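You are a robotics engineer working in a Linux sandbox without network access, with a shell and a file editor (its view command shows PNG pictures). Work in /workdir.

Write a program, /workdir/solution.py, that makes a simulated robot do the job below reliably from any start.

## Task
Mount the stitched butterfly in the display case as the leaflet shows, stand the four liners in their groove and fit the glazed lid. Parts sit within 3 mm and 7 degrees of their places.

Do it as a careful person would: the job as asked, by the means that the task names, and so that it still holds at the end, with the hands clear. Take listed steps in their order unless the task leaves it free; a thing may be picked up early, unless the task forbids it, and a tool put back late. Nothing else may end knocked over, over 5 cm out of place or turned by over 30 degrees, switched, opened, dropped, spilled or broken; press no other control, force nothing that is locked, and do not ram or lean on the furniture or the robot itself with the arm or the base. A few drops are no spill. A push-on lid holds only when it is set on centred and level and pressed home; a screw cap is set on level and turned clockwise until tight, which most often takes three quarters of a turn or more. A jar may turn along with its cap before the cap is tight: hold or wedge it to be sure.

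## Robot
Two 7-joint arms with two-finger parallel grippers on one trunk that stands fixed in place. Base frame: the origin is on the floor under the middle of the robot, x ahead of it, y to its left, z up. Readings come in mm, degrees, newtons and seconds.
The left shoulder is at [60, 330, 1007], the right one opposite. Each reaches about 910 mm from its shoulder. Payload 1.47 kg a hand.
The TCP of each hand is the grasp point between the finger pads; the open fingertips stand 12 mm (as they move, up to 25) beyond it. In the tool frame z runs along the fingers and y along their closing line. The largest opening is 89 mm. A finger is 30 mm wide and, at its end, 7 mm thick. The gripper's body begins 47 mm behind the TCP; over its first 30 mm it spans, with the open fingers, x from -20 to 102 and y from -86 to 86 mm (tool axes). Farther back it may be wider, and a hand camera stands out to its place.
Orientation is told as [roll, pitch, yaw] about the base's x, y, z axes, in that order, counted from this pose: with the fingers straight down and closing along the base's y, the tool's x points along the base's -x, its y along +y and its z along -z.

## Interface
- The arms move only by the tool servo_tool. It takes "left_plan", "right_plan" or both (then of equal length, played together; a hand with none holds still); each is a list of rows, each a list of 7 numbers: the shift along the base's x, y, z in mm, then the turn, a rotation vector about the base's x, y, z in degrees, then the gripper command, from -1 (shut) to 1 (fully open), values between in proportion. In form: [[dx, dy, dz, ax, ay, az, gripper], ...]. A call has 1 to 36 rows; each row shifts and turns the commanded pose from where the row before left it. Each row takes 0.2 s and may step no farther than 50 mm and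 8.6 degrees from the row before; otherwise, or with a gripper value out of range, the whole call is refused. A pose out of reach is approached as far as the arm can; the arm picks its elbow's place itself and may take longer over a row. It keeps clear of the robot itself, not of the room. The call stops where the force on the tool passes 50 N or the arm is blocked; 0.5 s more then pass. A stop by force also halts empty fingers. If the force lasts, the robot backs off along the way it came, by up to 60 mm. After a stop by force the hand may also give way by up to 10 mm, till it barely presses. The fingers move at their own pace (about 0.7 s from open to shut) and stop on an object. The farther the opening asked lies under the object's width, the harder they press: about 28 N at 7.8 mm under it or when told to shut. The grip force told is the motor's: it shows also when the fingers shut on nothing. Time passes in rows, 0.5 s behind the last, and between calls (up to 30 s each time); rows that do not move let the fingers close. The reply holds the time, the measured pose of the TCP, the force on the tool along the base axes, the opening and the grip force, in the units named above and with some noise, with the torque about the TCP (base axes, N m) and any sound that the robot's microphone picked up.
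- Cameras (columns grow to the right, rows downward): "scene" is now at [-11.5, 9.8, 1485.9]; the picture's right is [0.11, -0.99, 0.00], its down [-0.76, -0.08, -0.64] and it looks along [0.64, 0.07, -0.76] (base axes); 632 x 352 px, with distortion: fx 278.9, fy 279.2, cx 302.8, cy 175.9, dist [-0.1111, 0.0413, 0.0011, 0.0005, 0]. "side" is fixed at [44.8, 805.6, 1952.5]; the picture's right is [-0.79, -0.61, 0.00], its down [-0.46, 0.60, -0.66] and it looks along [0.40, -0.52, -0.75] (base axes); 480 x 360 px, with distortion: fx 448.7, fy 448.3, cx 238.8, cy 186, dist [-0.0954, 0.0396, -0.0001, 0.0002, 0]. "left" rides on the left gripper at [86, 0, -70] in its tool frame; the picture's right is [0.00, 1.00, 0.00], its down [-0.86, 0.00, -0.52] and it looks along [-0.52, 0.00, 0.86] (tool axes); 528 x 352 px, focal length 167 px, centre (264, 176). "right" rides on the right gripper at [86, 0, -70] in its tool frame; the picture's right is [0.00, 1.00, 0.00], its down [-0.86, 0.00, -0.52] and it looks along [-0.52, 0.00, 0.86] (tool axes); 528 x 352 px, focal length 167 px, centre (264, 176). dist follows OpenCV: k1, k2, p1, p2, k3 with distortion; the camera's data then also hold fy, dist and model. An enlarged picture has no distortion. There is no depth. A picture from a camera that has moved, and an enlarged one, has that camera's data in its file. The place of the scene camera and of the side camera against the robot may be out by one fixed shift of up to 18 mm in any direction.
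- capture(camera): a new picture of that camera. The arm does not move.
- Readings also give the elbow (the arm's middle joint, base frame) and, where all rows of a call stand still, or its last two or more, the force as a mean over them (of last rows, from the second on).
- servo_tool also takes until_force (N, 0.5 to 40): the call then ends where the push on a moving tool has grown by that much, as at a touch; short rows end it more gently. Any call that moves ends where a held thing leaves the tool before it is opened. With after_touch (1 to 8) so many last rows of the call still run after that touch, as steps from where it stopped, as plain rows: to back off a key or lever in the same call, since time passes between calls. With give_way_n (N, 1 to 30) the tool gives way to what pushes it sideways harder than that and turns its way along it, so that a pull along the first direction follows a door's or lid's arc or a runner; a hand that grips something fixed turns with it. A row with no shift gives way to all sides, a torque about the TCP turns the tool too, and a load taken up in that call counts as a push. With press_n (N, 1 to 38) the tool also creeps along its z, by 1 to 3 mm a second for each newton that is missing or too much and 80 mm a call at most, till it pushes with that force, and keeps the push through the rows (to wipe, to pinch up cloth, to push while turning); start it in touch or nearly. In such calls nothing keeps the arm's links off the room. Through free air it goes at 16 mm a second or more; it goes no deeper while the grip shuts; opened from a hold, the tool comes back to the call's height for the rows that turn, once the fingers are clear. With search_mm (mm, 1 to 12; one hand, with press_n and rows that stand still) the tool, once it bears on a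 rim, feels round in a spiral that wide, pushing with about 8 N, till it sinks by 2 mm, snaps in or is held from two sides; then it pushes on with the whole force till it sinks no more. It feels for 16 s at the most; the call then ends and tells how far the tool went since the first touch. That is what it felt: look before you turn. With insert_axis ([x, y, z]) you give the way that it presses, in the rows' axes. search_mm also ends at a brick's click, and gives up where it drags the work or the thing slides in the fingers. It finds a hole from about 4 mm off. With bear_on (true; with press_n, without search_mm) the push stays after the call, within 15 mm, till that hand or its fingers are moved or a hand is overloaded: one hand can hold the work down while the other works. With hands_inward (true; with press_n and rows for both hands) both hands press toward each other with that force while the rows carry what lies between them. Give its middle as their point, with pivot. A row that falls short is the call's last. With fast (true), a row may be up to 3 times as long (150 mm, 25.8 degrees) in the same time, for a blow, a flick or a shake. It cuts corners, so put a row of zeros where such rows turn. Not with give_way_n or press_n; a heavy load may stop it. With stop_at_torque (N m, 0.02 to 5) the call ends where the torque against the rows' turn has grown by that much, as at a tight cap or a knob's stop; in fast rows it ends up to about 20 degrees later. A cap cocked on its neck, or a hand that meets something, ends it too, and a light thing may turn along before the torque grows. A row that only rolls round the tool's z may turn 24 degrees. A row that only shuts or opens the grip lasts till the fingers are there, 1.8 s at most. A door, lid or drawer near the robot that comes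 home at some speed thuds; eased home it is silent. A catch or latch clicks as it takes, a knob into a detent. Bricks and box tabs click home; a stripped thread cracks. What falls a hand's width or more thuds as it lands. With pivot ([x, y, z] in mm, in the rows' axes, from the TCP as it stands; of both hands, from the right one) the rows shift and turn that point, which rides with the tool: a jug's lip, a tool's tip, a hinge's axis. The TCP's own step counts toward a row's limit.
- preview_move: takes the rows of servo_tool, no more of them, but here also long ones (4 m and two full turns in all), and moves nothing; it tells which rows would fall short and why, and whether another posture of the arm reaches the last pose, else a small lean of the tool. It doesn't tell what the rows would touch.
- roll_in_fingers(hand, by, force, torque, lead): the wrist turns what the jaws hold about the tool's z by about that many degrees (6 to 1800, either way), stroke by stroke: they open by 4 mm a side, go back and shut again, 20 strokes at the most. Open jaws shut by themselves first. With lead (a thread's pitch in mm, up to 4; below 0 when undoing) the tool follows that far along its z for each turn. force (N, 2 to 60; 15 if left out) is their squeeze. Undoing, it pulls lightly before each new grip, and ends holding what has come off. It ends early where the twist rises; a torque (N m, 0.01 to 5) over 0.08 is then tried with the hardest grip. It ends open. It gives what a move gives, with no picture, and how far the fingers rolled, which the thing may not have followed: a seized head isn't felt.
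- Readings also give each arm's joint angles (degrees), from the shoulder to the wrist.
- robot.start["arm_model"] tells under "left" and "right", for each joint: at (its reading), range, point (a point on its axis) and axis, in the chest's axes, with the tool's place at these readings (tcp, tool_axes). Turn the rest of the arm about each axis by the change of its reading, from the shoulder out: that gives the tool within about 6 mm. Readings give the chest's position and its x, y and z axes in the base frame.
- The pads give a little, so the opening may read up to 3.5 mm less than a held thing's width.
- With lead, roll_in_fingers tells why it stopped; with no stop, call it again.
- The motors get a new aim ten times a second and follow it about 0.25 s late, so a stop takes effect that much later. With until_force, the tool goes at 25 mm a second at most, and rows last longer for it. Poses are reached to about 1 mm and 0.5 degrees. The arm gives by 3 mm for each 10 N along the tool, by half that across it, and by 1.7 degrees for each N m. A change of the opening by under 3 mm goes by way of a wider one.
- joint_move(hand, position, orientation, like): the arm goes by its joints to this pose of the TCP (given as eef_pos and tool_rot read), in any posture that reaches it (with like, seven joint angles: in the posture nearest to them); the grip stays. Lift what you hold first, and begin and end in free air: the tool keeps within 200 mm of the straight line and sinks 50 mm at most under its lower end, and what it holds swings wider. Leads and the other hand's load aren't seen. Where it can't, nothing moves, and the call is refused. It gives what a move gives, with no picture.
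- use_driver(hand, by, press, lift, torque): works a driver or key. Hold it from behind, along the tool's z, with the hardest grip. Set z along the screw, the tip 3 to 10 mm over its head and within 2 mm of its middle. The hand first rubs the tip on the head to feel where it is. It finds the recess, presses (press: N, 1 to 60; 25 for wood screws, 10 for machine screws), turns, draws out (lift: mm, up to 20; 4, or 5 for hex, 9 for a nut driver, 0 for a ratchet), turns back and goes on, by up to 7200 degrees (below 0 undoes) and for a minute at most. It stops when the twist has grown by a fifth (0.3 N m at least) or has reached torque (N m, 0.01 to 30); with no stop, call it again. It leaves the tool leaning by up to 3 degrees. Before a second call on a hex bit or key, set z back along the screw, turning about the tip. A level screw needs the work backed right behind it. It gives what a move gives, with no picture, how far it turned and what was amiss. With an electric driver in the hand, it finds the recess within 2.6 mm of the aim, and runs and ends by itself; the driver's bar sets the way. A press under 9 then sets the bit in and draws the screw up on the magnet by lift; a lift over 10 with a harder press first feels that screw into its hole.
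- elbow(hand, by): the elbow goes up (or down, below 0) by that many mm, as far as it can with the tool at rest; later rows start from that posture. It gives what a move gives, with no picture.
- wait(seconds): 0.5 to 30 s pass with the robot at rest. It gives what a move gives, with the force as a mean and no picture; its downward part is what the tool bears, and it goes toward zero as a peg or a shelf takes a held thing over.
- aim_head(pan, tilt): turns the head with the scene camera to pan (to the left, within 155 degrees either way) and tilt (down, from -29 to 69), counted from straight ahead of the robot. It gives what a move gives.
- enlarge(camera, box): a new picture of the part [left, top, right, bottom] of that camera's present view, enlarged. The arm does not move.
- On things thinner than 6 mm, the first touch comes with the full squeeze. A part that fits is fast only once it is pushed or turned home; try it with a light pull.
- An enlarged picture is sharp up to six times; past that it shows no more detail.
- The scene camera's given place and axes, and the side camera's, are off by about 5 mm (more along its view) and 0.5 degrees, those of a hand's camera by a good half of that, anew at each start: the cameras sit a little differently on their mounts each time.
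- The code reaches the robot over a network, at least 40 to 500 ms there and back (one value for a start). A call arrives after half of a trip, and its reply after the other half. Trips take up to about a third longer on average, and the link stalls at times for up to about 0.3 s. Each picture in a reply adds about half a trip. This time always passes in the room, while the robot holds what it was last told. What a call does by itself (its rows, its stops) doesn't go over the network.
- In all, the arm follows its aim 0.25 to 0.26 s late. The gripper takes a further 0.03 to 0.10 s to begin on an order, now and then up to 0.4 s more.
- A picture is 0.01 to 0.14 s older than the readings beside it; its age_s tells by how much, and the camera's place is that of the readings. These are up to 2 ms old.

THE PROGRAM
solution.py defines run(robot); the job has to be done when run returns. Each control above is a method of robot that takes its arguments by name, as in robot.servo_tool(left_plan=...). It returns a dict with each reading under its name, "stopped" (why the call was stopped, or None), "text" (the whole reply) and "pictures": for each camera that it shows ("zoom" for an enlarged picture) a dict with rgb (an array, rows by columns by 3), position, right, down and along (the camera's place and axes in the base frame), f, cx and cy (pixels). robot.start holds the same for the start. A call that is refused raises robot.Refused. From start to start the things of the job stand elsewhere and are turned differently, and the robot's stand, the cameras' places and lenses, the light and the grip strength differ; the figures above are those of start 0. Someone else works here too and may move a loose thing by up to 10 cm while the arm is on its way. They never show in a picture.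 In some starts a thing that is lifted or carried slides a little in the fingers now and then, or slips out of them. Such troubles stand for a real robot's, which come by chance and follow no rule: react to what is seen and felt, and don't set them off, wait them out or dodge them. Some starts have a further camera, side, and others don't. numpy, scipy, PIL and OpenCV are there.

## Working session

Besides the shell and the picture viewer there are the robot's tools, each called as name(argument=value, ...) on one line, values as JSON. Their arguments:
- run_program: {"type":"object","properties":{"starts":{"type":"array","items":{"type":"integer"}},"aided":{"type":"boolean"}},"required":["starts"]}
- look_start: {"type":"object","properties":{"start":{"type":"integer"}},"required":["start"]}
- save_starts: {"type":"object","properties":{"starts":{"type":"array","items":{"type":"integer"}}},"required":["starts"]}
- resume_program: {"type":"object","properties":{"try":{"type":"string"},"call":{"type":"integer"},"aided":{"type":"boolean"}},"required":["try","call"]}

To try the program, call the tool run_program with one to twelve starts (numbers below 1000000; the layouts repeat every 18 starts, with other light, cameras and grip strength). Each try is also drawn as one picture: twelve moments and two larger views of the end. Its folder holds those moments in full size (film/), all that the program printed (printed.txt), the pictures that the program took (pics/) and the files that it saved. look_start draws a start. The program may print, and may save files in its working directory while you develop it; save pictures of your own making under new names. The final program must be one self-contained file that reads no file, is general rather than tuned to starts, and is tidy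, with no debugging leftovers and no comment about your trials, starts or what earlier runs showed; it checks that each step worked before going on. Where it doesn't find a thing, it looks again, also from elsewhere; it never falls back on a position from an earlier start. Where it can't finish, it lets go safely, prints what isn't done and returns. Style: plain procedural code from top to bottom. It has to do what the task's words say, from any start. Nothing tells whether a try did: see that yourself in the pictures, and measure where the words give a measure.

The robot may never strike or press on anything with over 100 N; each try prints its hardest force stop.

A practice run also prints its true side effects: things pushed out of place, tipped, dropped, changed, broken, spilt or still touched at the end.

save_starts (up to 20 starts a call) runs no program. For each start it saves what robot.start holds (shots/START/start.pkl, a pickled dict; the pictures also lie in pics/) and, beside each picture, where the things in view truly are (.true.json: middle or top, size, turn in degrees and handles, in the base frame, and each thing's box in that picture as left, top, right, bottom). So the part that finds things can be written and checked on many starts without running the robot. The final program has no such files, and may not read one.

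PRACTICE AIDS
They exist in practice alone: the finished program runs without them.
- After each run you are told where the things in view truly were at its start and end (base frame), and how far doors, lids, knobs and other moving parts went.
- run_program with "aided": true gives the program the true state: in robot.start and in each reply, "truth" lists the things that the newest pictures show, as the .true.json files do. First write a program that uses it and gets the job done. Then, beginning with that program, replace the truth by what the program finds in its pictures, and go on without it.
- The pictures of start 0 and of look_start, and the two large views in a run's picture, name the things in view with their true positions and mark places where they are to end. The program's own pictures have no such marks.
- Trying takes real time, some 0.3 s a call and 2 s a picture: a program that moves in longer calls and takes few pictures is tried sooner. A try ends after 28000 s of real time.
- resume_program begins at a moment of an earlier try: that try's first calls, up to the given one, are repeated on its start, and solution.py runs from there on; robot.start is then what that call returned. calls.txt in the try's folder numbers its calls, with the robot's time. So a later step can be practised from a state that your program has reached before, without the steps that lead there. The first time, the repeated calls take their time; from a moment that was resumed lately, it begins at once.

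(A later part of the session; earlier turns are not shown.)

run_program(starts=[17], aided=true)

```text
start 17: the program ran to its end; ended at 9 s after 13 calls; force stops 0; side effects: none; picture: runs/003_start17/film.png
truly, at the start (base frame, mm): display case middle [580.0, 3.0, 756.0], turned -92.0 degrees; hind wing middle [392.0, 189.0, 755.0], turned -86.0 degrees; fore wing middle [483.0, 210.0, 759.0], turned -86.0 degrees; hind wing middle [383.0, 321.0, 755.0], turned -86.0 degrees; fore wing middle [476.0, 312.0, 759.0], turned -86.0 degrees; butterfly body middle [567.0, 249.0, 757.0], turned -130.0 degrees; long liner middle [466.0, 19.0, 763.0], turned -88.0 degrees; long liner middle [430.0, 18.0, 763.0], turned -88.0 degrees; short liner middle [394.0, 17.0, 763.0], turned -88.0 degrees; short liner middle [358.0, 16.0, 763.0], turned -88.0 degrees; glazed lid middle [440.0, -256.0, 754.0], turned 51.0 degrees; wing board middle [434.0, 258.0, 747.0], turned -86.0 degrees; liner block middle [412.0, 18.0, 747.0], turned -88.0 degrees; embroidery hoop middle [654.0, 288.0, 744.0], turned -20.0 degrees; lint roller middle [610.0, 510.0, 766.0], turned -85.0 degrees; butterfly leaflet middle [780.0, 15.0, 873.0], turned -90.0 degrees
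truly, at the end (base frame, mm): display case middle [580.0, 3.0, 756.0], turned -92.0 degrees; hind wing middle [392.0, 189.0, 755.0], turned -86.0 degrees; fore wing middle [483.0, 210.0, 759.0], turned -86.0 degrees; hind wing middle [383.0, 321.0, 755.0], turned -86.0 degrees; fore wing middle [476.0, 312.0, 759.0], turned -86.0 degrees; butterfly body middle [567.0, 249.0, 757.0], turned -130.0 degrees; long liner middle [466.0, 19.0, 763.0], turned -88.0 degrees; long liner middle [430.0, 18.0, 763.0], turned -88.0 degrees; short liner middle [394.0, 17.0, 763.0], turned -88.0 degrees; short liner middle [358.0, 16.0, 763.0], turned -88.0 degrees; glazed lid middle [440.0, -256.0, 754.0], turned 51.0 degrees; lint roller middle [610.0, 510.0, 766.0], turned -85.0 degrees; wing board middle [434.0, 258.0, 747.0], turned -86.0 degrees
uth', 'pictures']) dict_keys([])
[{'name': 'display case', 'centre': [580.0, 3.0, 756.0], 'size': [190.0, 160.0, 32.0], 'yaw': -92.0, 'tilt': 0, 'foot_top_z': [740.0, 772.0]}, {'name': 'hind wing', 'centre': [392.0, 189.0, 755.0], 'size': [38.0, 57.0, 19.0], 'yaw': -86.0, 'tilt': 0, 'foot_top_z': [746.0, 765.0]}, {'name': 'fore wing', 'centre': [483.0, 210.0, 759.0], 'size': [60.0, 48.0, 26.0], 'yaw': -86.0, 'tilt': 0, 'foot_top_z': [746.0, 772.0]}, {'name': 'hind wing', 'centre': [383.0, 321.0, 755.0], 'size': [38.0, 57.0, 19.0], 'yaw': -86.0, 'tilt': 0, 'foot_top_z': [746.0, 765.0]}, {'name': 'fore wing', 'centre': [476.0, 312.0, 759.0], 'size': [60.0, 48.0, 26.0], 'yaw': -86.0, 'tilt': 0, 'foot_top_z': [746.0, 772.0]}, {'name': 'butterfly body', 'centre': [567.0, 249.0, 757.0], 'size': [10.0, 54.0, 34.0], 'yaw': -130.0, 'tilt': 0, 'foot_top_z': [740.0, 774.0]}, {'name': 'long liner', 'centre': [466.0, 19.0, 763.0], 'size': [169.0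, 6.0, 37.0], 'yaw': -88.0, 'tilt': 0, 'foot_top_z': [745.0, 782.0]}, {'name': 'long liner', 'centre': [430.0, 18.0, 763.0], 'size': [169.0, 6.0, 37.0], 'yaw': -88.0, 'tilt': 0, 'foot_top_z': [745.0, 782.0]}, {'name': 'short liner', 'centre': [394.0, 17.0, 763.0], 'size': [126.0, 6.0, 37.0], 'yaw': -88.0, 'tilt': 0, 'foot_top_z': [745.0, 782.0]}, {'name': 'short liner', 'centre': [358.0, 16.0, 763.0], 'size': [126.0, 6.0, 37.0], 'yaw': -88.0, 'tilt': 0, 'foot_top_z': [745.0, 782.0]}, {'name': 'glazed lid', 'centre': [440.0, -256.0, 754.0], 'size': [190.0, 160.0, 28.0], 'yaw': 51.0, 'tilt': 0, 'foot_top_z': [740.0, 768.0]}, {'name': 'lint roller', 'centre': [610.0, 510.0, 766.0], 'size': [217.0, 51.0, 51.0], 'yaw': -85.0, 'tilt': 0, 'foot_top_z': [740.0, 791.0], 'handles': [[605.0, 566.0, 766.0]]}, {'name': 'wing board', 'centre': [434.0, 258.0, 747.0], 'size': [200.0, 180.0, 14.0], 'yaw': -86.0, 'tilt': 0, 'foot_top_z': [740.0, 754.0]}]
leaf 2.34 times; it has an f, cx and cy of its own
leaf00 5.48 times; it has an f, cx and cy of its own
leaf01 5.49 times; it has an f, cx and cy of its own
leaf10 5.62 times; it has an f, cx and cy of its own
leaf11 5.65 times; it has an f, cx and cy of its own
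leaf20 5.84 times; it has an f, cx and cy of its own
leaf21 5.70 times; it has an f, cx and cy of its own
display_case 4.72 times; it has an f, cx and cy of its own
butterfly_body 4.72 times; it has an f, cx and cy of its own
glazed_lid 4.62 times; it has an f, cx and cy of its own
wing_board 4.67 times; it has an f, cx and cy of its own
```

```bash
cd /workdir/runs/003_start17; ls; head -30 printed.txt | cut -c1-400; python3 -c "
import cv2, numpy as np
m=np.vstack([np.hstack([cv2.resize(cv2.imread(f'leaf{i}{j}.png'),(632,352)) for j in range(2)]) for i in range(3)])
cv2.imwrite('/workdir/pics/leaf.png',m)
m=np.vstack([np.hstack([cv2.resize(cv2.imread(f'{n}.png'),(632,352)) for n in p]) for p in [('display_case','wing_board'),('butterfly_body','glazed_lid'),('leaf','scene')]])
cv2.imwrite('/workdir/pics/things.png',m)
"
```

```text
butterfly_body.pkl
butterfly_body.png
calls.txt
display_case.pkl
display_case.png
film
film.png
glazed_lid.pkl
glazed_lid.png
leaf.pkl
leaf.png
leaf00.pkl
leaf00.png
leaf01.pkl
leaf01.png
leaf10.pkl
leaf10.png
leaf11.pkl
leaf11.png
leaf20.pkl
leaf20.png
leaf21.pkl
leaf21.png
pics
printed.txt
scene.pkl
scene.png
solution.py
wing_board.pkl
wing_board.png
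time_s: 3.3
left_eef_pos: [331.0, 520.3, 1048.4]
left_tool_rot: [-0.1, 0.0, 0.0]
left_wrist_force: [-0.6, 0.0, 0.4]
left_moment: [-0.01, -0.01, -0.03]
left_width: 88.9
left_gripper_force: 0.1
left_joint angles: [49.9, -64.1, -49.0, 126.1, -44.0, 102.6, -168.8]
left_elbow: [-69.9, 544.8, 1166.8]
right_eef_pos: [329.8, -519.1, 1051.7]
right_tool_rot: [0.1, -0.1, 0.0]
right_wrist_force: [0.1, -0.9, 0.0]
right_moment: [0.0, 0.01, 0.01]
right_width: 88.7
right_gripper_force: 0.1
right_joint angles: [50.9, -65.2, -48.5, 125.8, -44.4, 103.9, -167.8]
right_elbow: [-66.9, -548.9, 1160.6]
left joints allow a turn about the tool's z of: [40.0, -360.0]
right joints allow a turn about the tool's z of: [360.0, -40.0]
chest position: [-0.0, -0.1, 1006.9]
chest axes: [[1.0, 0.0, 0.0], [0.0, 1.0, 0.0], [0.0, 0.0, 1.0]]
head pan, tilt: [5.0, 56.7]
dict_keys(['stopped', 'text', 'time_s', 'left_eef_pos', 'left_tool_rot', 'left_wrist_force', 'left_moment', 'left_width', 'left_gripper_force', 'left_joint angles', 'left_elbow', 'right_eef_pos', 'right_tool_rot', 'right_wrist_force', 'right_moment', 'right_width', 'right_gripper_force', 'right_joint angles', 'right_elbow', "left joints allow a turn about the tool's z of", "right joints allow a tu
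[{'name': 'display case', 'centre': [580.0, 3.0, 756.0], 'size': [190.0, 160.0, 32.0], 'yaw': -92.0, 'tilt': 0, 'foot_top_z': [740.0, 772.0]}, {'name': 'hind wing', 'centre': [392.0, 189.0, 755.0], 'size': [38.0, 57.0, 19.0], 'yaw': -86.0, 'tilt': 0, 'foot_top_z': [746.0, 765.0]}, {'name': 'fore wing', 'centre': [483.0, 210.0, 759.0], 'size': [60.0, 48.0, 26.0], 'yaw': -86.0, 'tilt': 0, 'foot_top_
leaf 2.34 times; it has an f, cx and cy of its own
leaf00 5.48 times; it has an f, cx and cy of its own
leaf01 5.49 times; it has an f, cx and cy of its own
leaf10 5.62 times; it has an f, cx and cy of its own
leaf11 5.65 times; it has an f, cx and cy of its own
leaf20 5.84 times; it has an f, cx and cy of its own
```

View /workdir/pics/leaf.png

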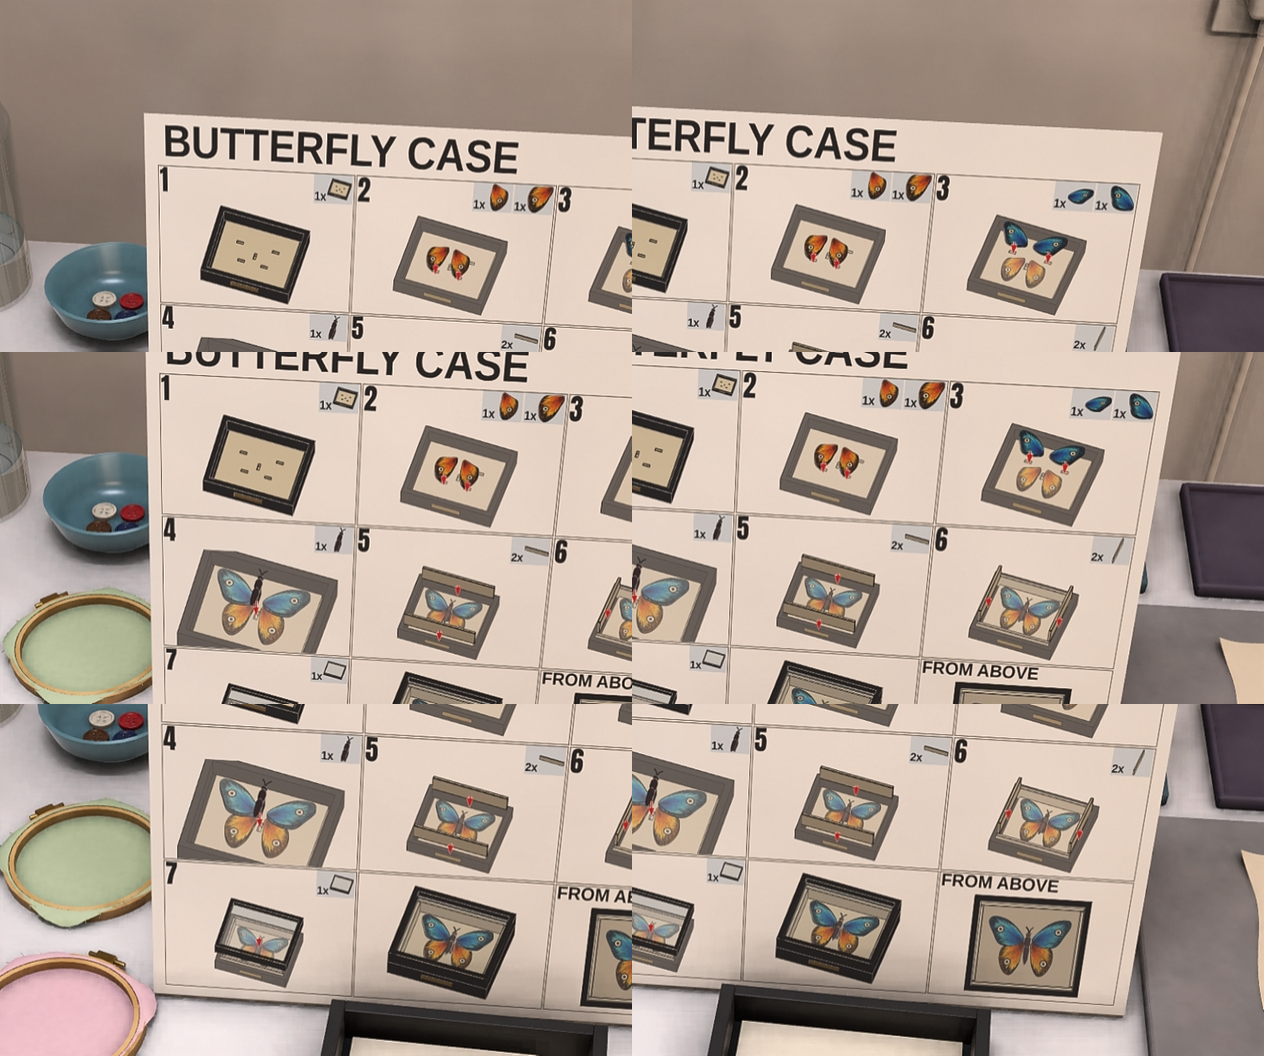

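View /workdir/pics/things.png

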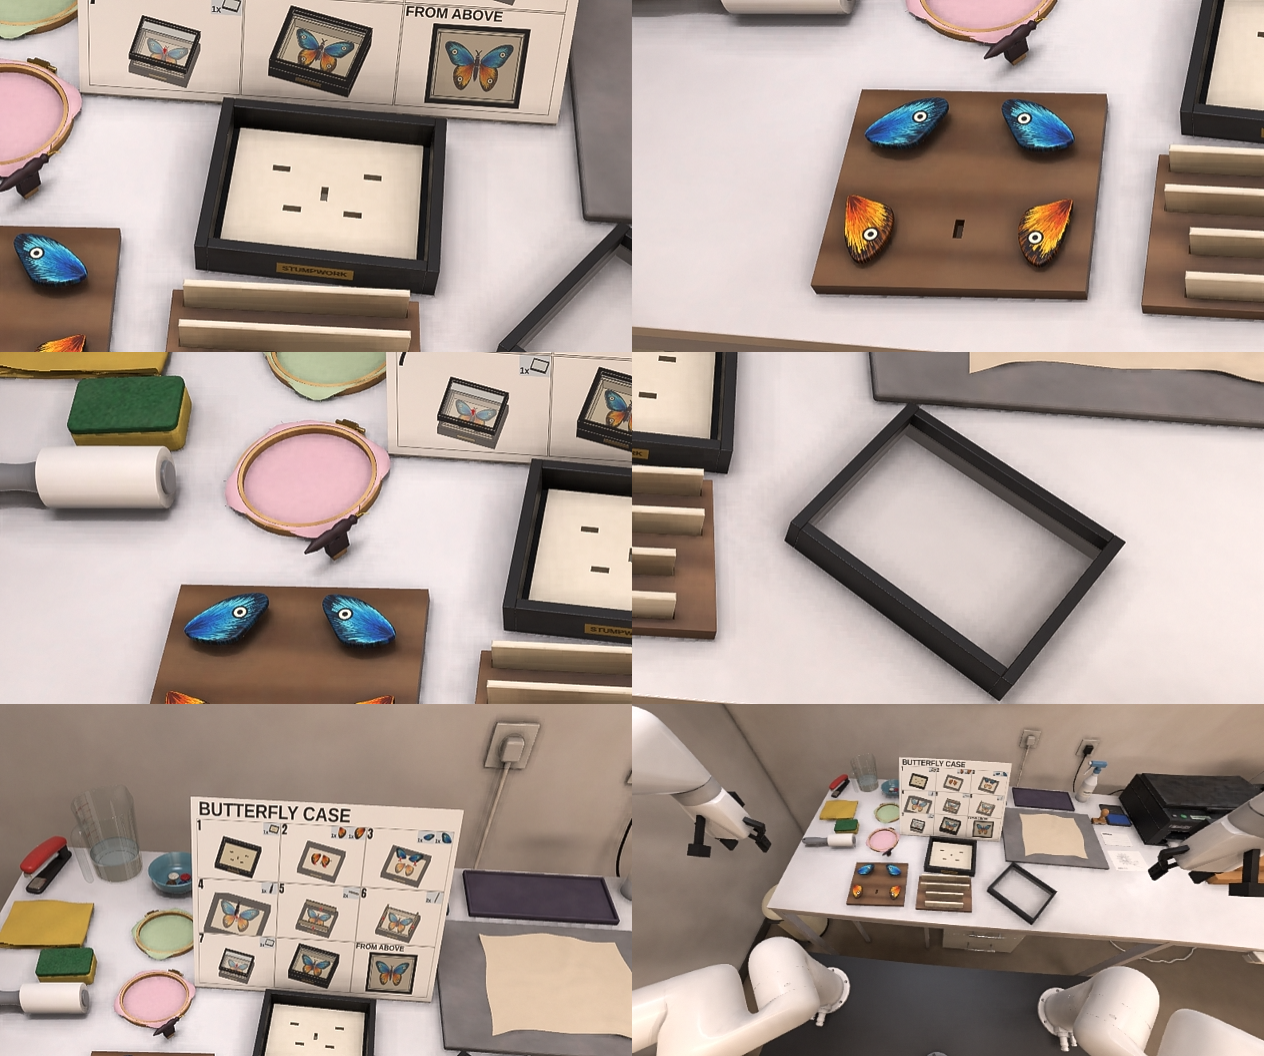

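```bash
mkdir -p /workdir/dev; cd /workdir/dev; cat > base.py <<'E'
import numpy as np, cv2, pickle
from scipy.spatial.transform import Rotation as Rot
R0=np.diag([-1.,1,-1])
CAM=np.array([86.,0,-70])
S={'grip':{'left':1.,'right':1.}}
def save(name, pic):
    cv2.imwrite(name+'.png', pic['rgb'][:,:,::-1])
    d=dict(pic); d['r']={k:v for k,v in S['r'].items() if k not in('pictures','text')}
    pickle.dump(d, open(name+'.pkl','wb'))
def proj(pic,P):
    d=np.array(P,float)-pic['position']
    z=d@pic['along']; x=d@pic['right']/z; y=d@pic['down']/z
    k=pic.get('dist',[0]*5); r2=x*x+y*y; s=1+k[0]*r2+k[1]*r2*r2
    return np.array([pic['cx']+pic['f']*x*s, pic['cy']+pic.get('fy',pic['f'])*y*s])
def rz(a): return Rot.from_euler('z',a,degrees=True).as_matrix()
def ry(a): return Rot.from_euler('y',a,degrees=True).as_matrix()
def rx(a): return Rot.from_euler('x',a,degrees=True).as_matrix()
def call(name,**k):
    r=getattr(S['robot'],name)(**k); S['r']=r; return r
def pose(h):
    r=S['r']; return np.array(r[h+'_eef_pos'],float), Rot.from_euler('xyz',r[h+'_tool_rot'],degrees=True).as_matrix()@R0
def move(h,p,R=None,g=None,step=40,hold=0,**k):
    p0,Ra=pose(h)
    if R is None: R=Ra
    if g is not None: S['grip'][h]=g
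    d=np.array(p,float)-p0; w=Rot.from_matrix(R@Ra.T).as_rotvec(degrees=True)
    n=int(max(1,np.ceil(np.linalg.norm(d)/step),np.ceil(np.linalg.norm(w)/8)))
    rows=[[*(d/n),*(w/n),S['grip'][h]]]*n+[[0]*6+[S['grip'][h]]]*hold
    for i in range(0,len(rows),36):
        r=call('servo_tool',**{h+'_plan':rows[i:i+36]},**k)
        if r['stopped']: print('STOP',r['stopped']); break
    p1,R1=pose(h)
    print(h,'to',np.round(p,1),'err',np.round(p1-p,1),np.round(Rot.from_matrix(R1@R.T).as_rotvec(degrees=True),1),'F',r[h+'_wrist_force'],'w',r[h+'_width'],r[h+'_gripper_force'],'J',r[h+'_joint angles'])
    return r
def handcam(h):
    p,R=pose(h)
    return dict(position=p+R@CAM,right=R@[0,1,0],down=R@[-.8555,0,-.5178],along=R@[-.5178,0,.8555],f=167.2,cx=264,cy=176)
def zoom(h,name,P,w):
    c=proj(handcam(h),P); hh=w*352/528
    x0=int(np.clip(c[0]-w/2,0,528-w)); y0=int(np.clip(c[1]-hh/2,0,352-hh))
    r=call('enlarge',camera=h, box=[x0,y0,int(x0+w),int(y0+hh)])
    save(name, r['pictures']['zoom']); return r
def things(n):
    return [t for t in S['truth'] if t['name']==n]
def init(robot):
    S['robot']=robot; S['r']=robot.start; S['truth']=robot.start.get('truth')
E
cat > e1.py <<'E'
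def run(robot):
    init(robot)
    move('right',[400,-400,1000],R0)
    case=np.array(things('display case')[0]['centre'])
    # camera straight above case
    R=ry(31.2)@R0
    def look(h,P,R,D):
        al=R@[-.5178,0,.8555]
        move(h,np.array(P)-al*D-R@CAM,R)
    look('left',case,R,190)
    save('case_full',call('capture',camera='left')['pictures']['left'])
    zoom('left','case_top',case,230)
    zoom('left','case_c',case,110)
    zoom('left','case_c1',case+[50,60,0],90)
    zoom('left','case_c2',case+[-50,-60,0],90)
    for i,t in enumerate(things('hind wing')+things('fore wing')+things('butterfly body')):
        look('left',t['centre'],R,160)
        zoom('left',f'part{i}_top',t['centre'],100)
    for i,t in enumerate(things('hind wing')+things('fore wing')+things('butterfly body')):
        look('left',t['centre'],ry(-15)@R0,190)
        zoom('left',f'part{i}_obl',t['centre'],90)
    move('left',[400,400,950],R0)
    lid=np.array(things('glazed lid')[0]['centre'])
    look('right',lid,R,200); zoom('right','lid_top',lid,300)
    look('right',lid,ry(-10)@R0,220); zoom('right','lid_obl',lid,250)
    c=lid+rz(51)@[95,80,10]; zoom('right','lid_c1',c,88)
    c=lid+rz(51)@[-95,80,10]; zoom('right','lid_c2',c,88)
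    c=lid+rz(51)@[95,-80,10]; zoom('right','lid_c3',c,88)
    b=np.array(things('liner block')[0]['centre'])
    look('right',b+[0,-90,0],R,200); zoom('right','block',b,220);zoom('right','block_c',b+[0,-70,0],110)
E
cat base.py e1.py > ../solution.py
```

```text
(no output)
```

run_program(starts=[17], aided=true)

```text
start 17: the program crashed; ended at 5 s after 3 calls; force stops 0; side effects: none; picture: runs/004_start17/film.png
truly, at the start (base frame, mm): display case middle [580.0, 3.0, 756.0], turned -92.0 degrees; hind wing middle [392.0, 189.0, 755.0], turned -86.0 degrees; fore wing middle [483.0, 210.0, 759.0], turned -86.0 degrees; hind wing middle [383.0, 321.0, 755.0], turned -86.0 degrees; fore wing middle [476.0, 312.0, 759.0], turned -86.0 degrees; butterfly body middle [567.0, 249.0, 757.0], turned -130.0 degrees; long liner middle [466.0, 19.0, 763.0], turned -88.0 degrees; long liner middle [430.0, 18.0, 763.0], turned -88.0 degrees; short liner middle [394.0, 17.0, 763.0], turned -88.0 degrees; short liner middle [358.0, 16.0, 763.0], turned -88.0 degrees; glazed lid middle [440.0, -256.0, 754.0], turned 51.0 degrees; wing board middle [434.0, 258.0, 747.0], turned -86.0 degrees; liner block middle [412.0, 18.0, 747.0], turned -88.0 degrees; embroidery hoop middle [654.0, 288.0, 744.0], turned -20.0 degrees; lint roller middle [610.0, 510.0, 766.0], turned -85.0 degrees; butterfly leaflet middle [780.0, 15.0, 873.0], turned -90.0 degrees
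truly, at the end (base frame, mm): display case middle [580.0, 3.0, 756.0], turned -92.0 degrees; hind wing middle [392.0, 189.0, 755.0], turned -86.0 degrees; fore wing middle [483.0, 210.0, 759.0], turned -86.0 degrees; hind wing middle [383.0, 321.0, 755.0], turned -86.0 degrees; fore wing middle [476.0, 312.0, 759.0], turned -86.0 degrees; butterfly body middle [567.0, 249.0, 757.0], turned -130.0 degrees; long liner middle [466.0, 19.0, 763.0], turned -88.0 degrees; long liner middle [430.0, 18.0, 763.0], turned -88.0 degrees; short liner middle [394.0, 17.0, 763.0], turned -88.0 degrees; short liner middle [358.0, 16.0, 763.0], turned -88.0 degrees; glazed lid middle [440.0, -256.0, 754.0], turned 51.0 degrees; butterfly leaflet middle [780.0, 15.0, 873.0], turned -90.0 degrees; liner block middle [412.0, 18.0, 747.0], turned -88.0 degrees; embroidery hoop middle [654.0, 288.0, 744.0], turned -20.0 degrees; wing board middle [434.0, 258.0, 747.0], turned -86.0 degrees; bobbin middle [925.0, 155.0, 746.0], turned -90.0 degrees
right to [ 400 -400 1000] err [ 0.6 -0.3 -0.8] [0.1 0.  0.1] F [0.0, -0.2, 0.2] w 88.7 0.0 J [59.5, -49.6, -53.0, 132.8, -37.6, 83.8, -156.6]
left to [617.3   3.  841.6] err [-27.4  25.1  23.8] [ 0.1 -4.4  0.1] F [0.1, -0.2, 0.4] w 88.9 0.0 J [25.9, 70.0, -5.4, 23.3, 16.3, 111.3, -154.3]
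Traceback (most recent call last):
  File "solution.py", line 58, in run
    zoom('left','case_top',case,230)
    ~~~~^^^^^^^^^^^^^^^^^^^^^^^^^^^^
  File "solution.py", line 39, in zoom
    c=proj(handcam(h),P); hh=w*352/528
           ~~~~~~~^^^
  File "solution.py", line 36, in handcam
    p,R=pose(h)
        ~~~~^^^
  File "solution.py", line 21, in pose
    r=S['r']; return np.array(r[h+'_eef_pos'],float), Rot.from_euler('xyz',r[h+'_tool_rot'],degrees=True).as_matrix()@R0
                              ~^^^^^^^^^^^^^^
KeyError: 'left_eef_pos'
```

```bash
cd /workdir/dev; sed -i "s/r=getattr(S\['robot'\],name)(\*\*k); S\['r'\]=r; return r/r=getattr(S['robot'],name)(**k); S['r']={**S['r'],**r}; return r/" base.py; cat > e1.py <<'E'
def run(robot):
    init(robot)
    move('right',[400,-400,1000],R0)
    case=np.array(things('display case')[0]['centre'])
    def top(h,P,D):
        move(h,np.array(P)+[0,0,D]-R0@CAM,R0)
    def look(h,P,R,D):
        al=R@[-.5178,0,.8555]
        move(h,np.array(P)-al*D-R@CAM,R)
    top('left',case+[-20,0,0],170)
    save('case_full',call('capture',camera='left')['pictures']['left'])
    zoom('left','case_top',case,300)
    zoom('left','case_c',case,130)
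    zoom('left','case_c1',case+[50,60,0],100)
    zoom('left','case_c2',case+[-50,-60,0],120)
    for i,t in enumerate(things('hind wing')+things('fore wing')+things('butterfly body')):
        top('left',t['centre'],150)
        zoom('left',f'part{i}_top',t['centre'],140)
    for i,t in enumerate(things('hind wing')+things('fore wing')+things('butterfly body')):
        look('left',t['centre'],ry(-30)@R0,190)
        zoom('left',f'part{i}_obl',t['centre'],90)
    move('left',[400,400,950],R0)
    lid=np.array(things('glazed lid')[0]['centre'])
    top('right',lid,220); zoom('right','lid_top',lid,350)
    look('right',lid,ry(-10)@R0,220); zoom('right','lid_obl',lid,250)
    c=lid+rz(51)@[95,80,10]; zoom('right','lid_c1',c,88)
    c=lid+rz(51)@[-95,80,10]; zoom('right','lid_c2',c,88)
    c=lid+rz(51)@[95,-80,10]; zoom('right','lid_c3',c,88)
    b=np.array(things('liner block')[0]['centre'])
    top('right',b+[0,-130,0],170); zoom('right','block',b,280);zoom('right','block_c',b+[0,-70,0],130)
E
cat base.py e1.py > ../solution.py
```

```text
(no output)
```

run_program(starts=[17], aided=true)

```text
start 17: the program ran to its end; ended at 49 s after 38 calls; force stops 0; side effects: none; picture: runs/005_start17/film.png
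truly, at the start (base frame, mm): display case middle [580.0, 3.0, 756.0], turned -92.0 degrees; hind wing middle [392.0, 189.0, 755.0], turned -86.0 degrees; fore wing middle [483.0, 210.0, 759.0], turned -86.0 degrees; hind wing middle [383.0, 321.0, 755.0], turned -86.0 degrees; fore wing middle [476.0, 312.0, 759.0], turned -86.0 degrees; butterfly body middle [567.0, 249.0, 757.0], turned -130.0 degrees; long liner middle [466.0, 19.0, 763.0], turned -88.0 degrees; long liner middle [430.0, 18.0, 763.0], turned -88.0 degrees; short liner middle [394.0, 17.0, 763.0], turned -88.0 degrees; short liner middle [358.0, 16.0, 763.0], turned -88.0 degrees; glazed lid middle [440.0, -256.0, 754.0], turned 51.0 degrees; wing board middle [434.0, 258.0, 747.0], turned -86.0 degrees; liner block middle [412.0, 18.0, 747.0], turned -88.0 degrees; embroidery hoop middle [654.0, 288.0, 744.0], turned -20.0 degrees; lint roller middle [610.0, 510.0, 766.0], turned -85.0 degrees; butterfly leaflet middle [780.0, 15.0, 873.0], turned -90.0 degrees
truly, at the end (base frame, mm): display case middle [580.0, 3.0, 756.0], turned -92.0 degrees; hind wing middle [392.0, 189.0, 755.0], turned -86.0 degrees; fore wing middle [483.0, 210.0, 759.0], turned -86.0 degrees; hind wing middle [383.0, 321.0, 755.0], turned -86.0 degrees; fore wing middle [476.0, 312.0, 759.0], turned -86.0 degrees; butterfly body middle [567.0, 249.0, 757.0], turned -130.0 degrees; long liner middle [466.0, 19.0, 763.0], turned -88.0 degrees; long liner middle [430.0, 18.0, 763.0], turned -88.0 degrees; short liner middle [394.0, 17.0, 763.0], turned -88.0 degrees; short liner middle [358.0, 16.0, 763.0], turned -88.0 degrees; glazed lid middle [440.0, -256.0, 754.0], turned 51.0 degrees; liner block middle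 [412.0, 18.0, 747.0], turned -88.0 degrees; wing board middle [434.0, 258.0, 747.0], turned -86.0 degrees; lint roller middle [610.0, 510.0, 766.0], turned -85.0 degrees; butterfly leaflet middle [780.0, 15.0, 873.0], turned -90.0 degrees; embroidery hoop middle [654.0, 288.0, 744.0], turned -20.0 degrees
right to [ 400 -400 1000] err [ 0.6 -0.2 -0.3] [0.2 0.  0. ] F [0.3, 0.0, 0.5] w 88.7 0.0 J [59.5, -49.5, -53.0, 132.8, -37.5, 83.8, -156.7]
left to [646.   3. 856.] err [-0.2 -0.1  2.1] [ 0.1  0.1 -0. ] F [0.2, -0.5, 0.9] w 88.9 0.0 J [35.2, 47.4, -10.0, 66.1, 7.9, 67.3, -154.6]
left to [478. 189. 835.] err [-0.5  1.4 -1. ] [-0.1 -0.1 -0. ] F [0.6, 0.8, -0.1] w 88.9 0.1 J [33.8, 6.4, -15.4, 133.8, 2.8, 39.9, -163.6]
left to [469. 321. 835.] err [-0.7 -2.   0.4] [-0.1 -0.1 -0.2] F [-0.2, 0.4, -1.1] w 88.9 0.2 J [-85.7, 37.6, 89.6, 136.8, -48.5, 54.4, -143.2]
left to [569. 210. 839.] err [ 1.8  2.1 -1.4] [0. 0. 0.] F [1.1, 0.1, 0.3] w 88.9 0.1 J [-46.1, 43.7, 69.3, 111.1, -47.7, 60.8, -135.5]
left to [562. 312. 839.] err [-1.7 -0.9  0.1] [0. 0. 0.] F [0.1, 0.1, -0.5] w 88.9 0.0 J [-62.2, 41.7, 72.9, 116.6, -47.6, 59.4, -145.4]
left to [653. 249. 837.] err [-0.2  1.   1.9] [0. 0. 0.] F [0.2, 0.5, 0.5] w 88.9 0.1 J [-37.3, 51.8, 62.1, 91.2, -48.7, 67.6, -144.5]
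left to [335. 189. 829.] err [ 3.5 -1.1 -1. ] [-0.2  0.2  0.2] F [-0.6, -0.2, 0.3] w 88.9 0.0 J [-107.9, 35.9, 130.4, 171.3, -89.1, 36.8, -80.2]
left to [326. 321. 829.] err [  5.  -66.6  -2.7] [-0.3  0.2  0.2] F [-0.1, 0.6, 0.2] w 88.9 0.1 J [-156.3, 34.8, 155.2, 180.1, -83.9, 13.4, -100.4]
left to [426. 210. 833.] err [-1.7  1.4  2.3] [ 0.4 -0.3 -0.1] F [-0.3, 0.2, -0.2] w 88.9 0.1 J [-135.6, 11.2, 146.4, 158.4, -86.4, 11.4, -87.4]
left to [419. 312. 833.] err [ 2.6 -0.2 -0.7] [0.1 0.1 0.2] F [0.1, 0.5, 0.2] w 88.9 0.0 J [-143.3, 14.6, 130.2, 160.8, -97.9, 3.9, -97.9]
left to [510. 249. 831.] err [-0.6 -0.7  0.5] [-0.3 -0.1 -0.2] F [-0.3, -0.5, 0.0] w 88.9 0.1 J [-132.1, -5.9, 133.0, 147.1, -69.8, -3.7, -107.1]
left to [400 400 950] err [ 2.4 -0.9 -1.5] [-0.1  0.2 -0.2] F [-0.4, 0.0, -0.6] w 88.9 0.1 J [-131.8, 37.7, 128.1, 140.1, -30.9, 68.8, -165.0]
right to [ 526. -256.  904.] err [ 0.4  0.2 -0.9] [-0.1  0.3 -0.1] F [0.6, 0.4, 0.9] w 88.7 0.2 J [113.2, -27.2, -97.1, 120.5, -31.6, 60.3, -147.6]
right to [ 392.  -256.   865.6] err [-2.2  1.  -1.7] [ 0.3 -0.6  0.1] F [-0.7, 0.5, 0.2] w 88.7 0.0 J [66.2, -37.4, -55.9, 157.9, -49.2, 45.0, -130.4]
right to [ 498. -112.  847.] err [3.1 0.2 1.5] [-0.1  0.3  0.3] F [0.5, 0.9, -0.2] w 88.7 0.0 J [147.2, -27.7, -116.5, 119.6, -31.8, 52.1, -131.5]
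```

```bash
cd /workdir; cat > dev/mont.py <<'E'
import cv2, numpy as np, sys, glob
# usage: mont.py out cols files...
out=sys.argv[1]; cols=int(sys.argv[2]); fs=sys.argv[3:]
ims=[]
for f in fs:
    im=cv2.imread(f if f.endswith('.png') else f+'.png')
    if im is None: print('missing',f); continue
    ims.append((f.split('/')[-1].replace('.png',''),im))
W=max(i.shape[1] for _,i in ims); H=max(i.shape[0] for _,i in ims)
rows=(len(ims)+cols-1)//cols
m=np.zeros((H*rows,W*cols,3),np.uint8)
for k,(n,im) in enumerate(ims):
    y,x=(k//cols)*H,(k%cols)*W
    m[y:y+im.shape[0],x:x+im.shape[1]]=im
    cv2.putText(m,n,(x+3,y+14),0,0.45,(0,255,0),1)
if m.shape[1]>1600: s=1600/m.shape[1]; m=cv2.resize(m,None,fx=s,fy=s,interpolation=cv2.INTER_AREA)
cv2.imwrite('/workdir/pics/'+out+'.png',m)
E
cd runs/005_start17; python3 ../../dev/mont.py a 3 case_full case_top case_c case_c1 case_c2 block block_c lid_top lid_obl lid_c1 lid_c2 lid_c3;  python3 ../../dev/mont.py b 3 part?_top.png part?_obl.png
```

```text
(no output)
```

View /workdir/pics/a.png

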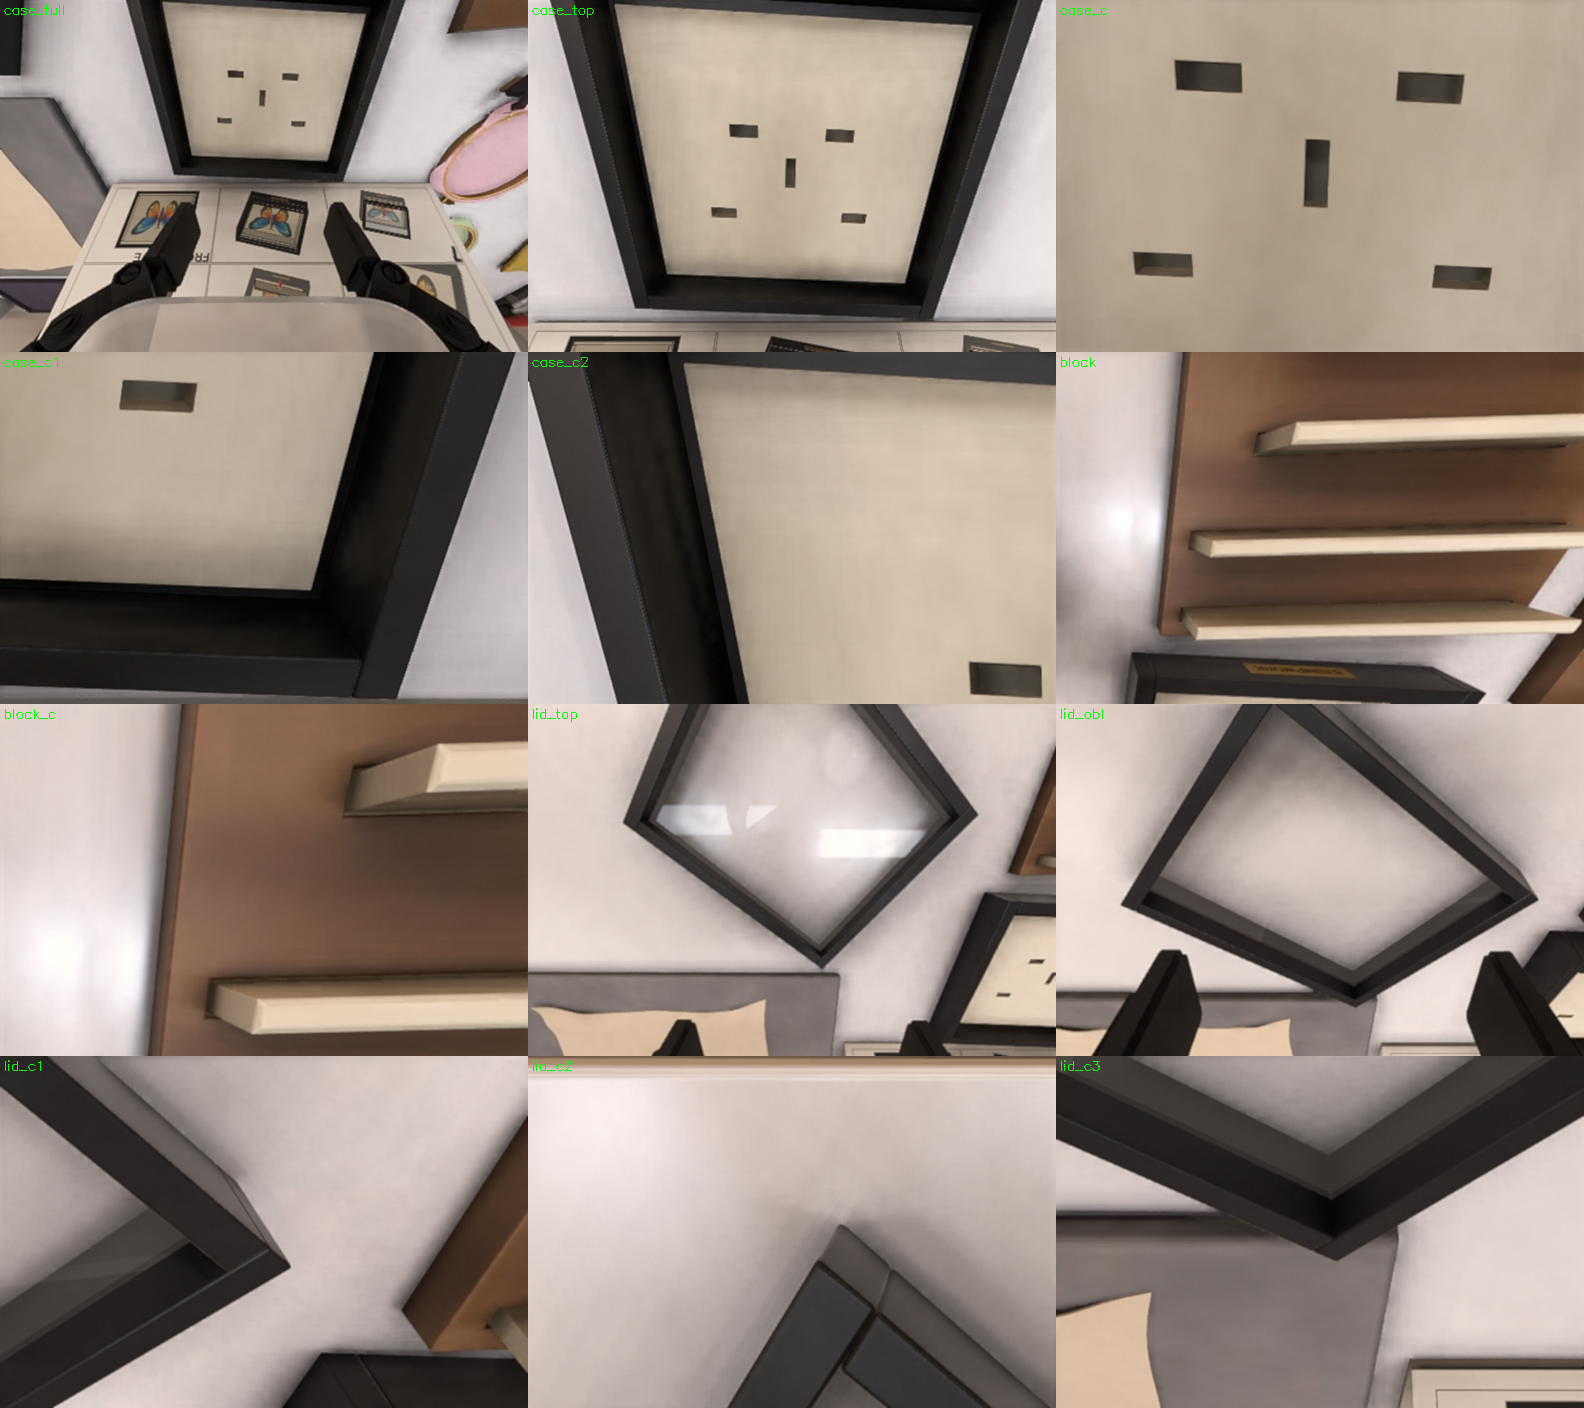

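View /workdir/pics/b.png

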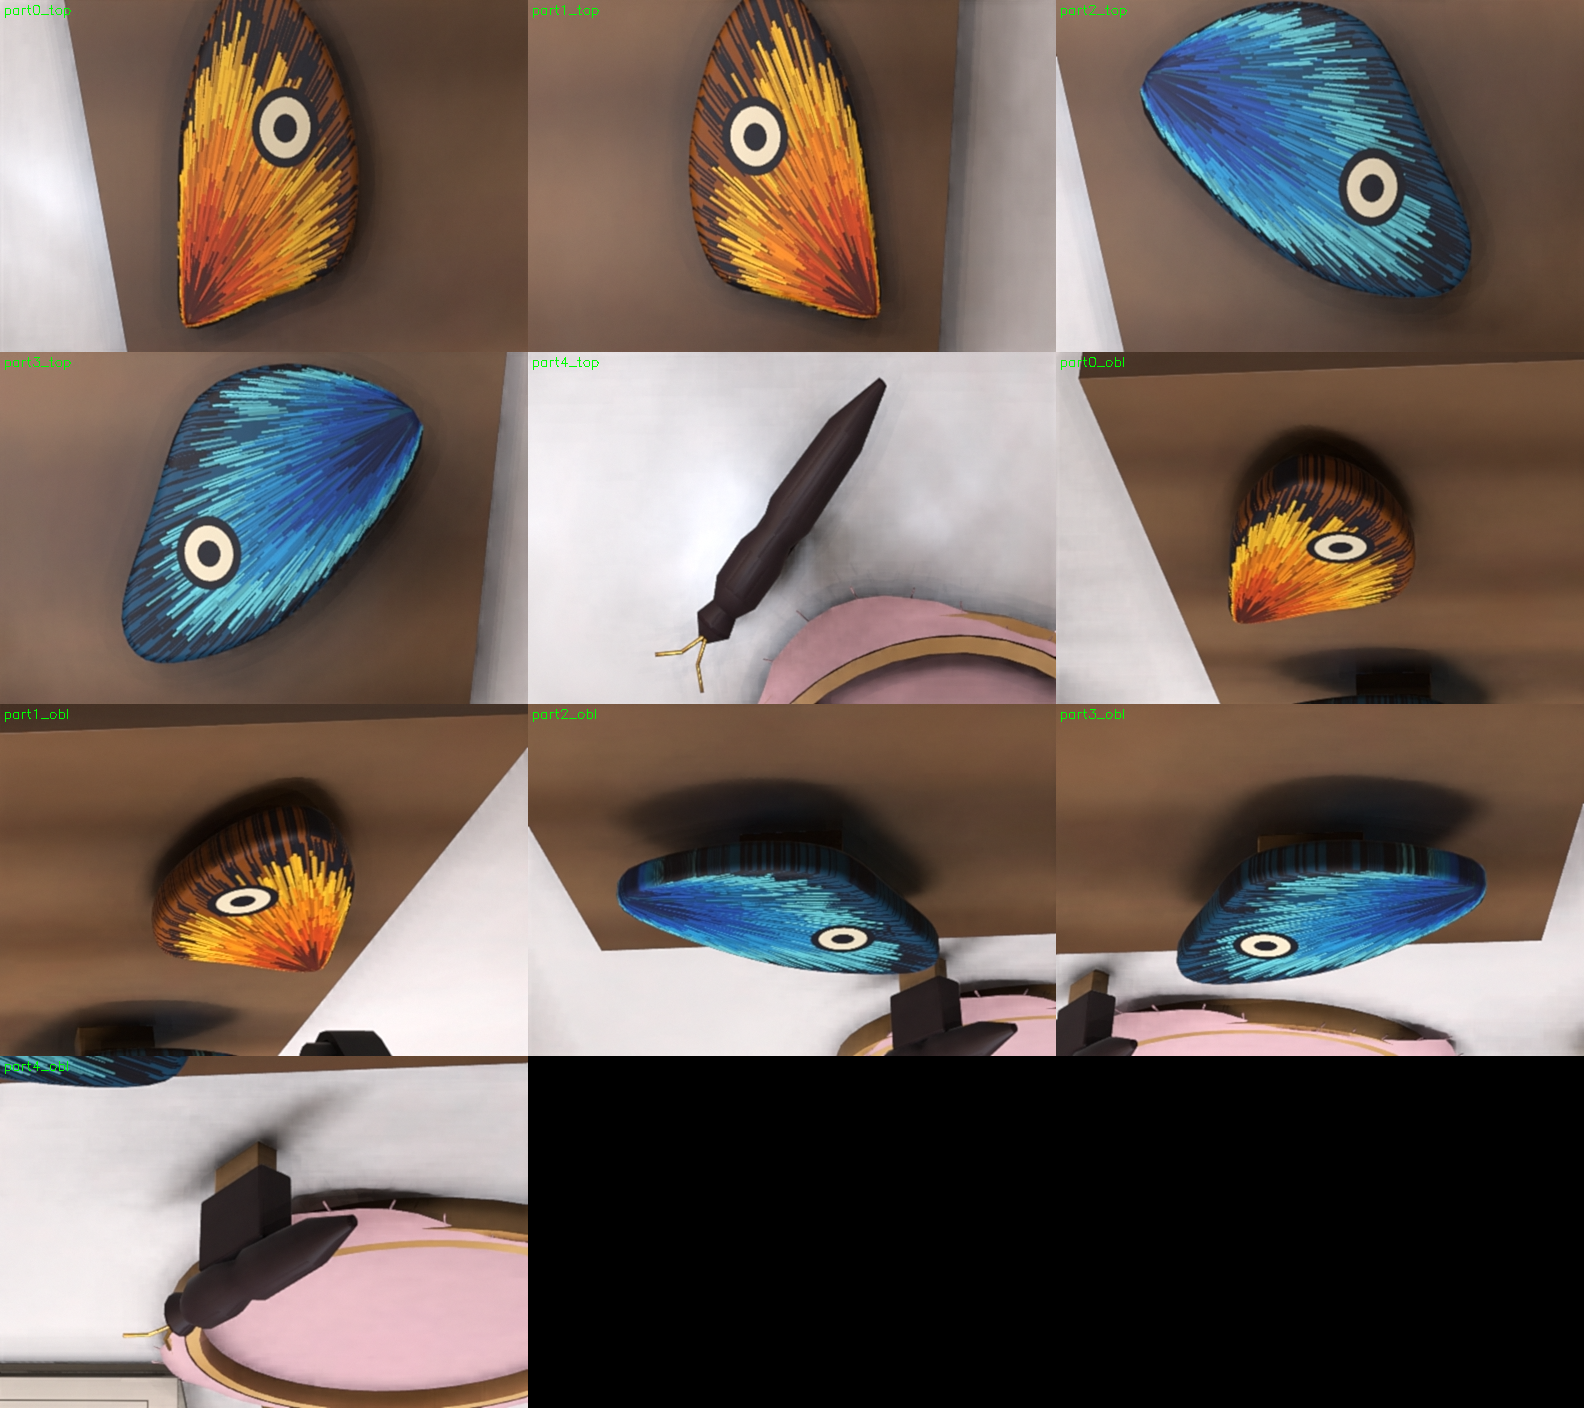

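```bash
cd /workdir/dev; cat > tools.py <<'E'
import numpy as np, cv2, pickle
from scipy.spatial.transform import Rotation as Rot
def load(p):
    d=pickle.load(open(p+'.pkl','rb')); return d
def proj(pic,P):
    d=np.array(P,float)-pic['position']
    z=d@pic['along']; x=d@pic['right']/z; y=d@pic['down']/z
    k=pic.get('dist',[0]*5); r2=x*x+y*y; s=1+k[0]*r2+k[1]*r2*r2
    return np.stack([pic['cx']+pic['f']*x*s, pic['cy']+pic.get('fy',pic['f'])*y*s],-1)
def ray(pic,uv):
    uv=np.array(uv,float)
    return (uv[...,:1]-pic['cx'])/pic['f']*pic['right']+(uv[...,1:]-pic['cy'])/pic['f']*pic['down']+pic['along']
def onz(pic,uv,z):
    d=ray(pic,uv); t=(z-pic['position'][2])/d[...,2]; return pic['position']+d*t[...,None]
def rz(a): return Rot.from_euler('z',a,degrees=True).as_matrix()
def rect(pic,c,yaw,z,w,h,res):
    u,v=np.meshgrid((np.arange(int(w/res))+.5)*res-w/2,h/2-(np.arange(int(h/res))+.5)*res)
    P=np.stack([u,v,0*u],-1)@rz(yaw).T+[c[0],c[1],z]
    uv=proj(pic,P).astype(np.float32)-0.5
    return cv2.remap(np.ascontiguousarray(pic['rgb'][:,:,::-1]),uv[...,0],uv[...,1],cv2.INTER_LINEAR)
def grid(im,w,h,res,step=10):
    im=im.copy()
    for x in np.arange(-int(w/2/step)*step,w/2,step):
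        p=int((x+w/2)/res); cv2.line(im,(p,0),(p,im.shape[0]),(0,200,0) if x else (0,0,255),1); cv2.putText(im,str(int(x)),(p+2,12),0,.35,(0,255,255))
    for y in np.arange(-int(h/2/step)*step,h/2,step):
        p=int((h/2-y)/res); cv2.line(im,(0,p),(im.shape[1],p),(0,200,0) if y else (0,0,255),1); cv2.putText(im,str(int(y)),(2,p-2),0,.35,(0,255,255))
    return im
E
cat > t1.py <<'E'
from tools import *
d='../runs/005_start17/'
p=load(d+'case_top'); print({k:v for k,v in p.items() if k not in('rgb','r')})
q=load(d+'case_c'); print({k:v for k,v in q.items() if k not in('rgb','r')})
q=load(d+'case_full'); print({k:v for k,v in q.items() if k not in('rgb','r')}, q['r']['left_eef_pos'])
a=grid(rect(p,[580,3],-92,754,210,180,.25),210,180,.25)
g=(255*(a/255.)**.6).astype(np.uint8)
cv2.imwrite('../pics/a.png',g)
E
python3 t1.py
```

```text
{'position': array([559.5,   2.5, 927. ]), 'right': array([-4.e-04,  1.e+00, -7.e-04]), 'down': array([8.553e-01, 7.000e-04, 5.179e-01]), 'along': array([ 5.179e-01, -4.000e-04, -8.553e-01]), 'f': 294.3, 'cx': 265.8, 'cy': 309.8, 'age_s': 0.034}
{'position': array([559.5,   2.6, 927.1]), 'right': array([-5.e-04,  1.e+00, -7.e-04]), 'down': array([8.554e-01, 8.000e-04, 5.179e-01]), 'along': array([ 5.179e-01, -4.000e-04, -8.554e-01]), 'f': 679.1, 'cx': 268.1, 'cy': 488.7, 'age_s': 0.026}
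{'position': array([559.7,   2.3, 927.2]), 'right': array([-5.0e-04,  1.0e+00, -1.1e-03]), 'down': array([0.8553, 0.0009, 0.5181]), 'along': array([ 5.181e-01, -7.000e-04, -8.553e-01]), 'f': 167.2, 'cx': 264.0, 'cy': 176.0, 'age_s': 0.032} [645.8, 2.9, 858.1]
```

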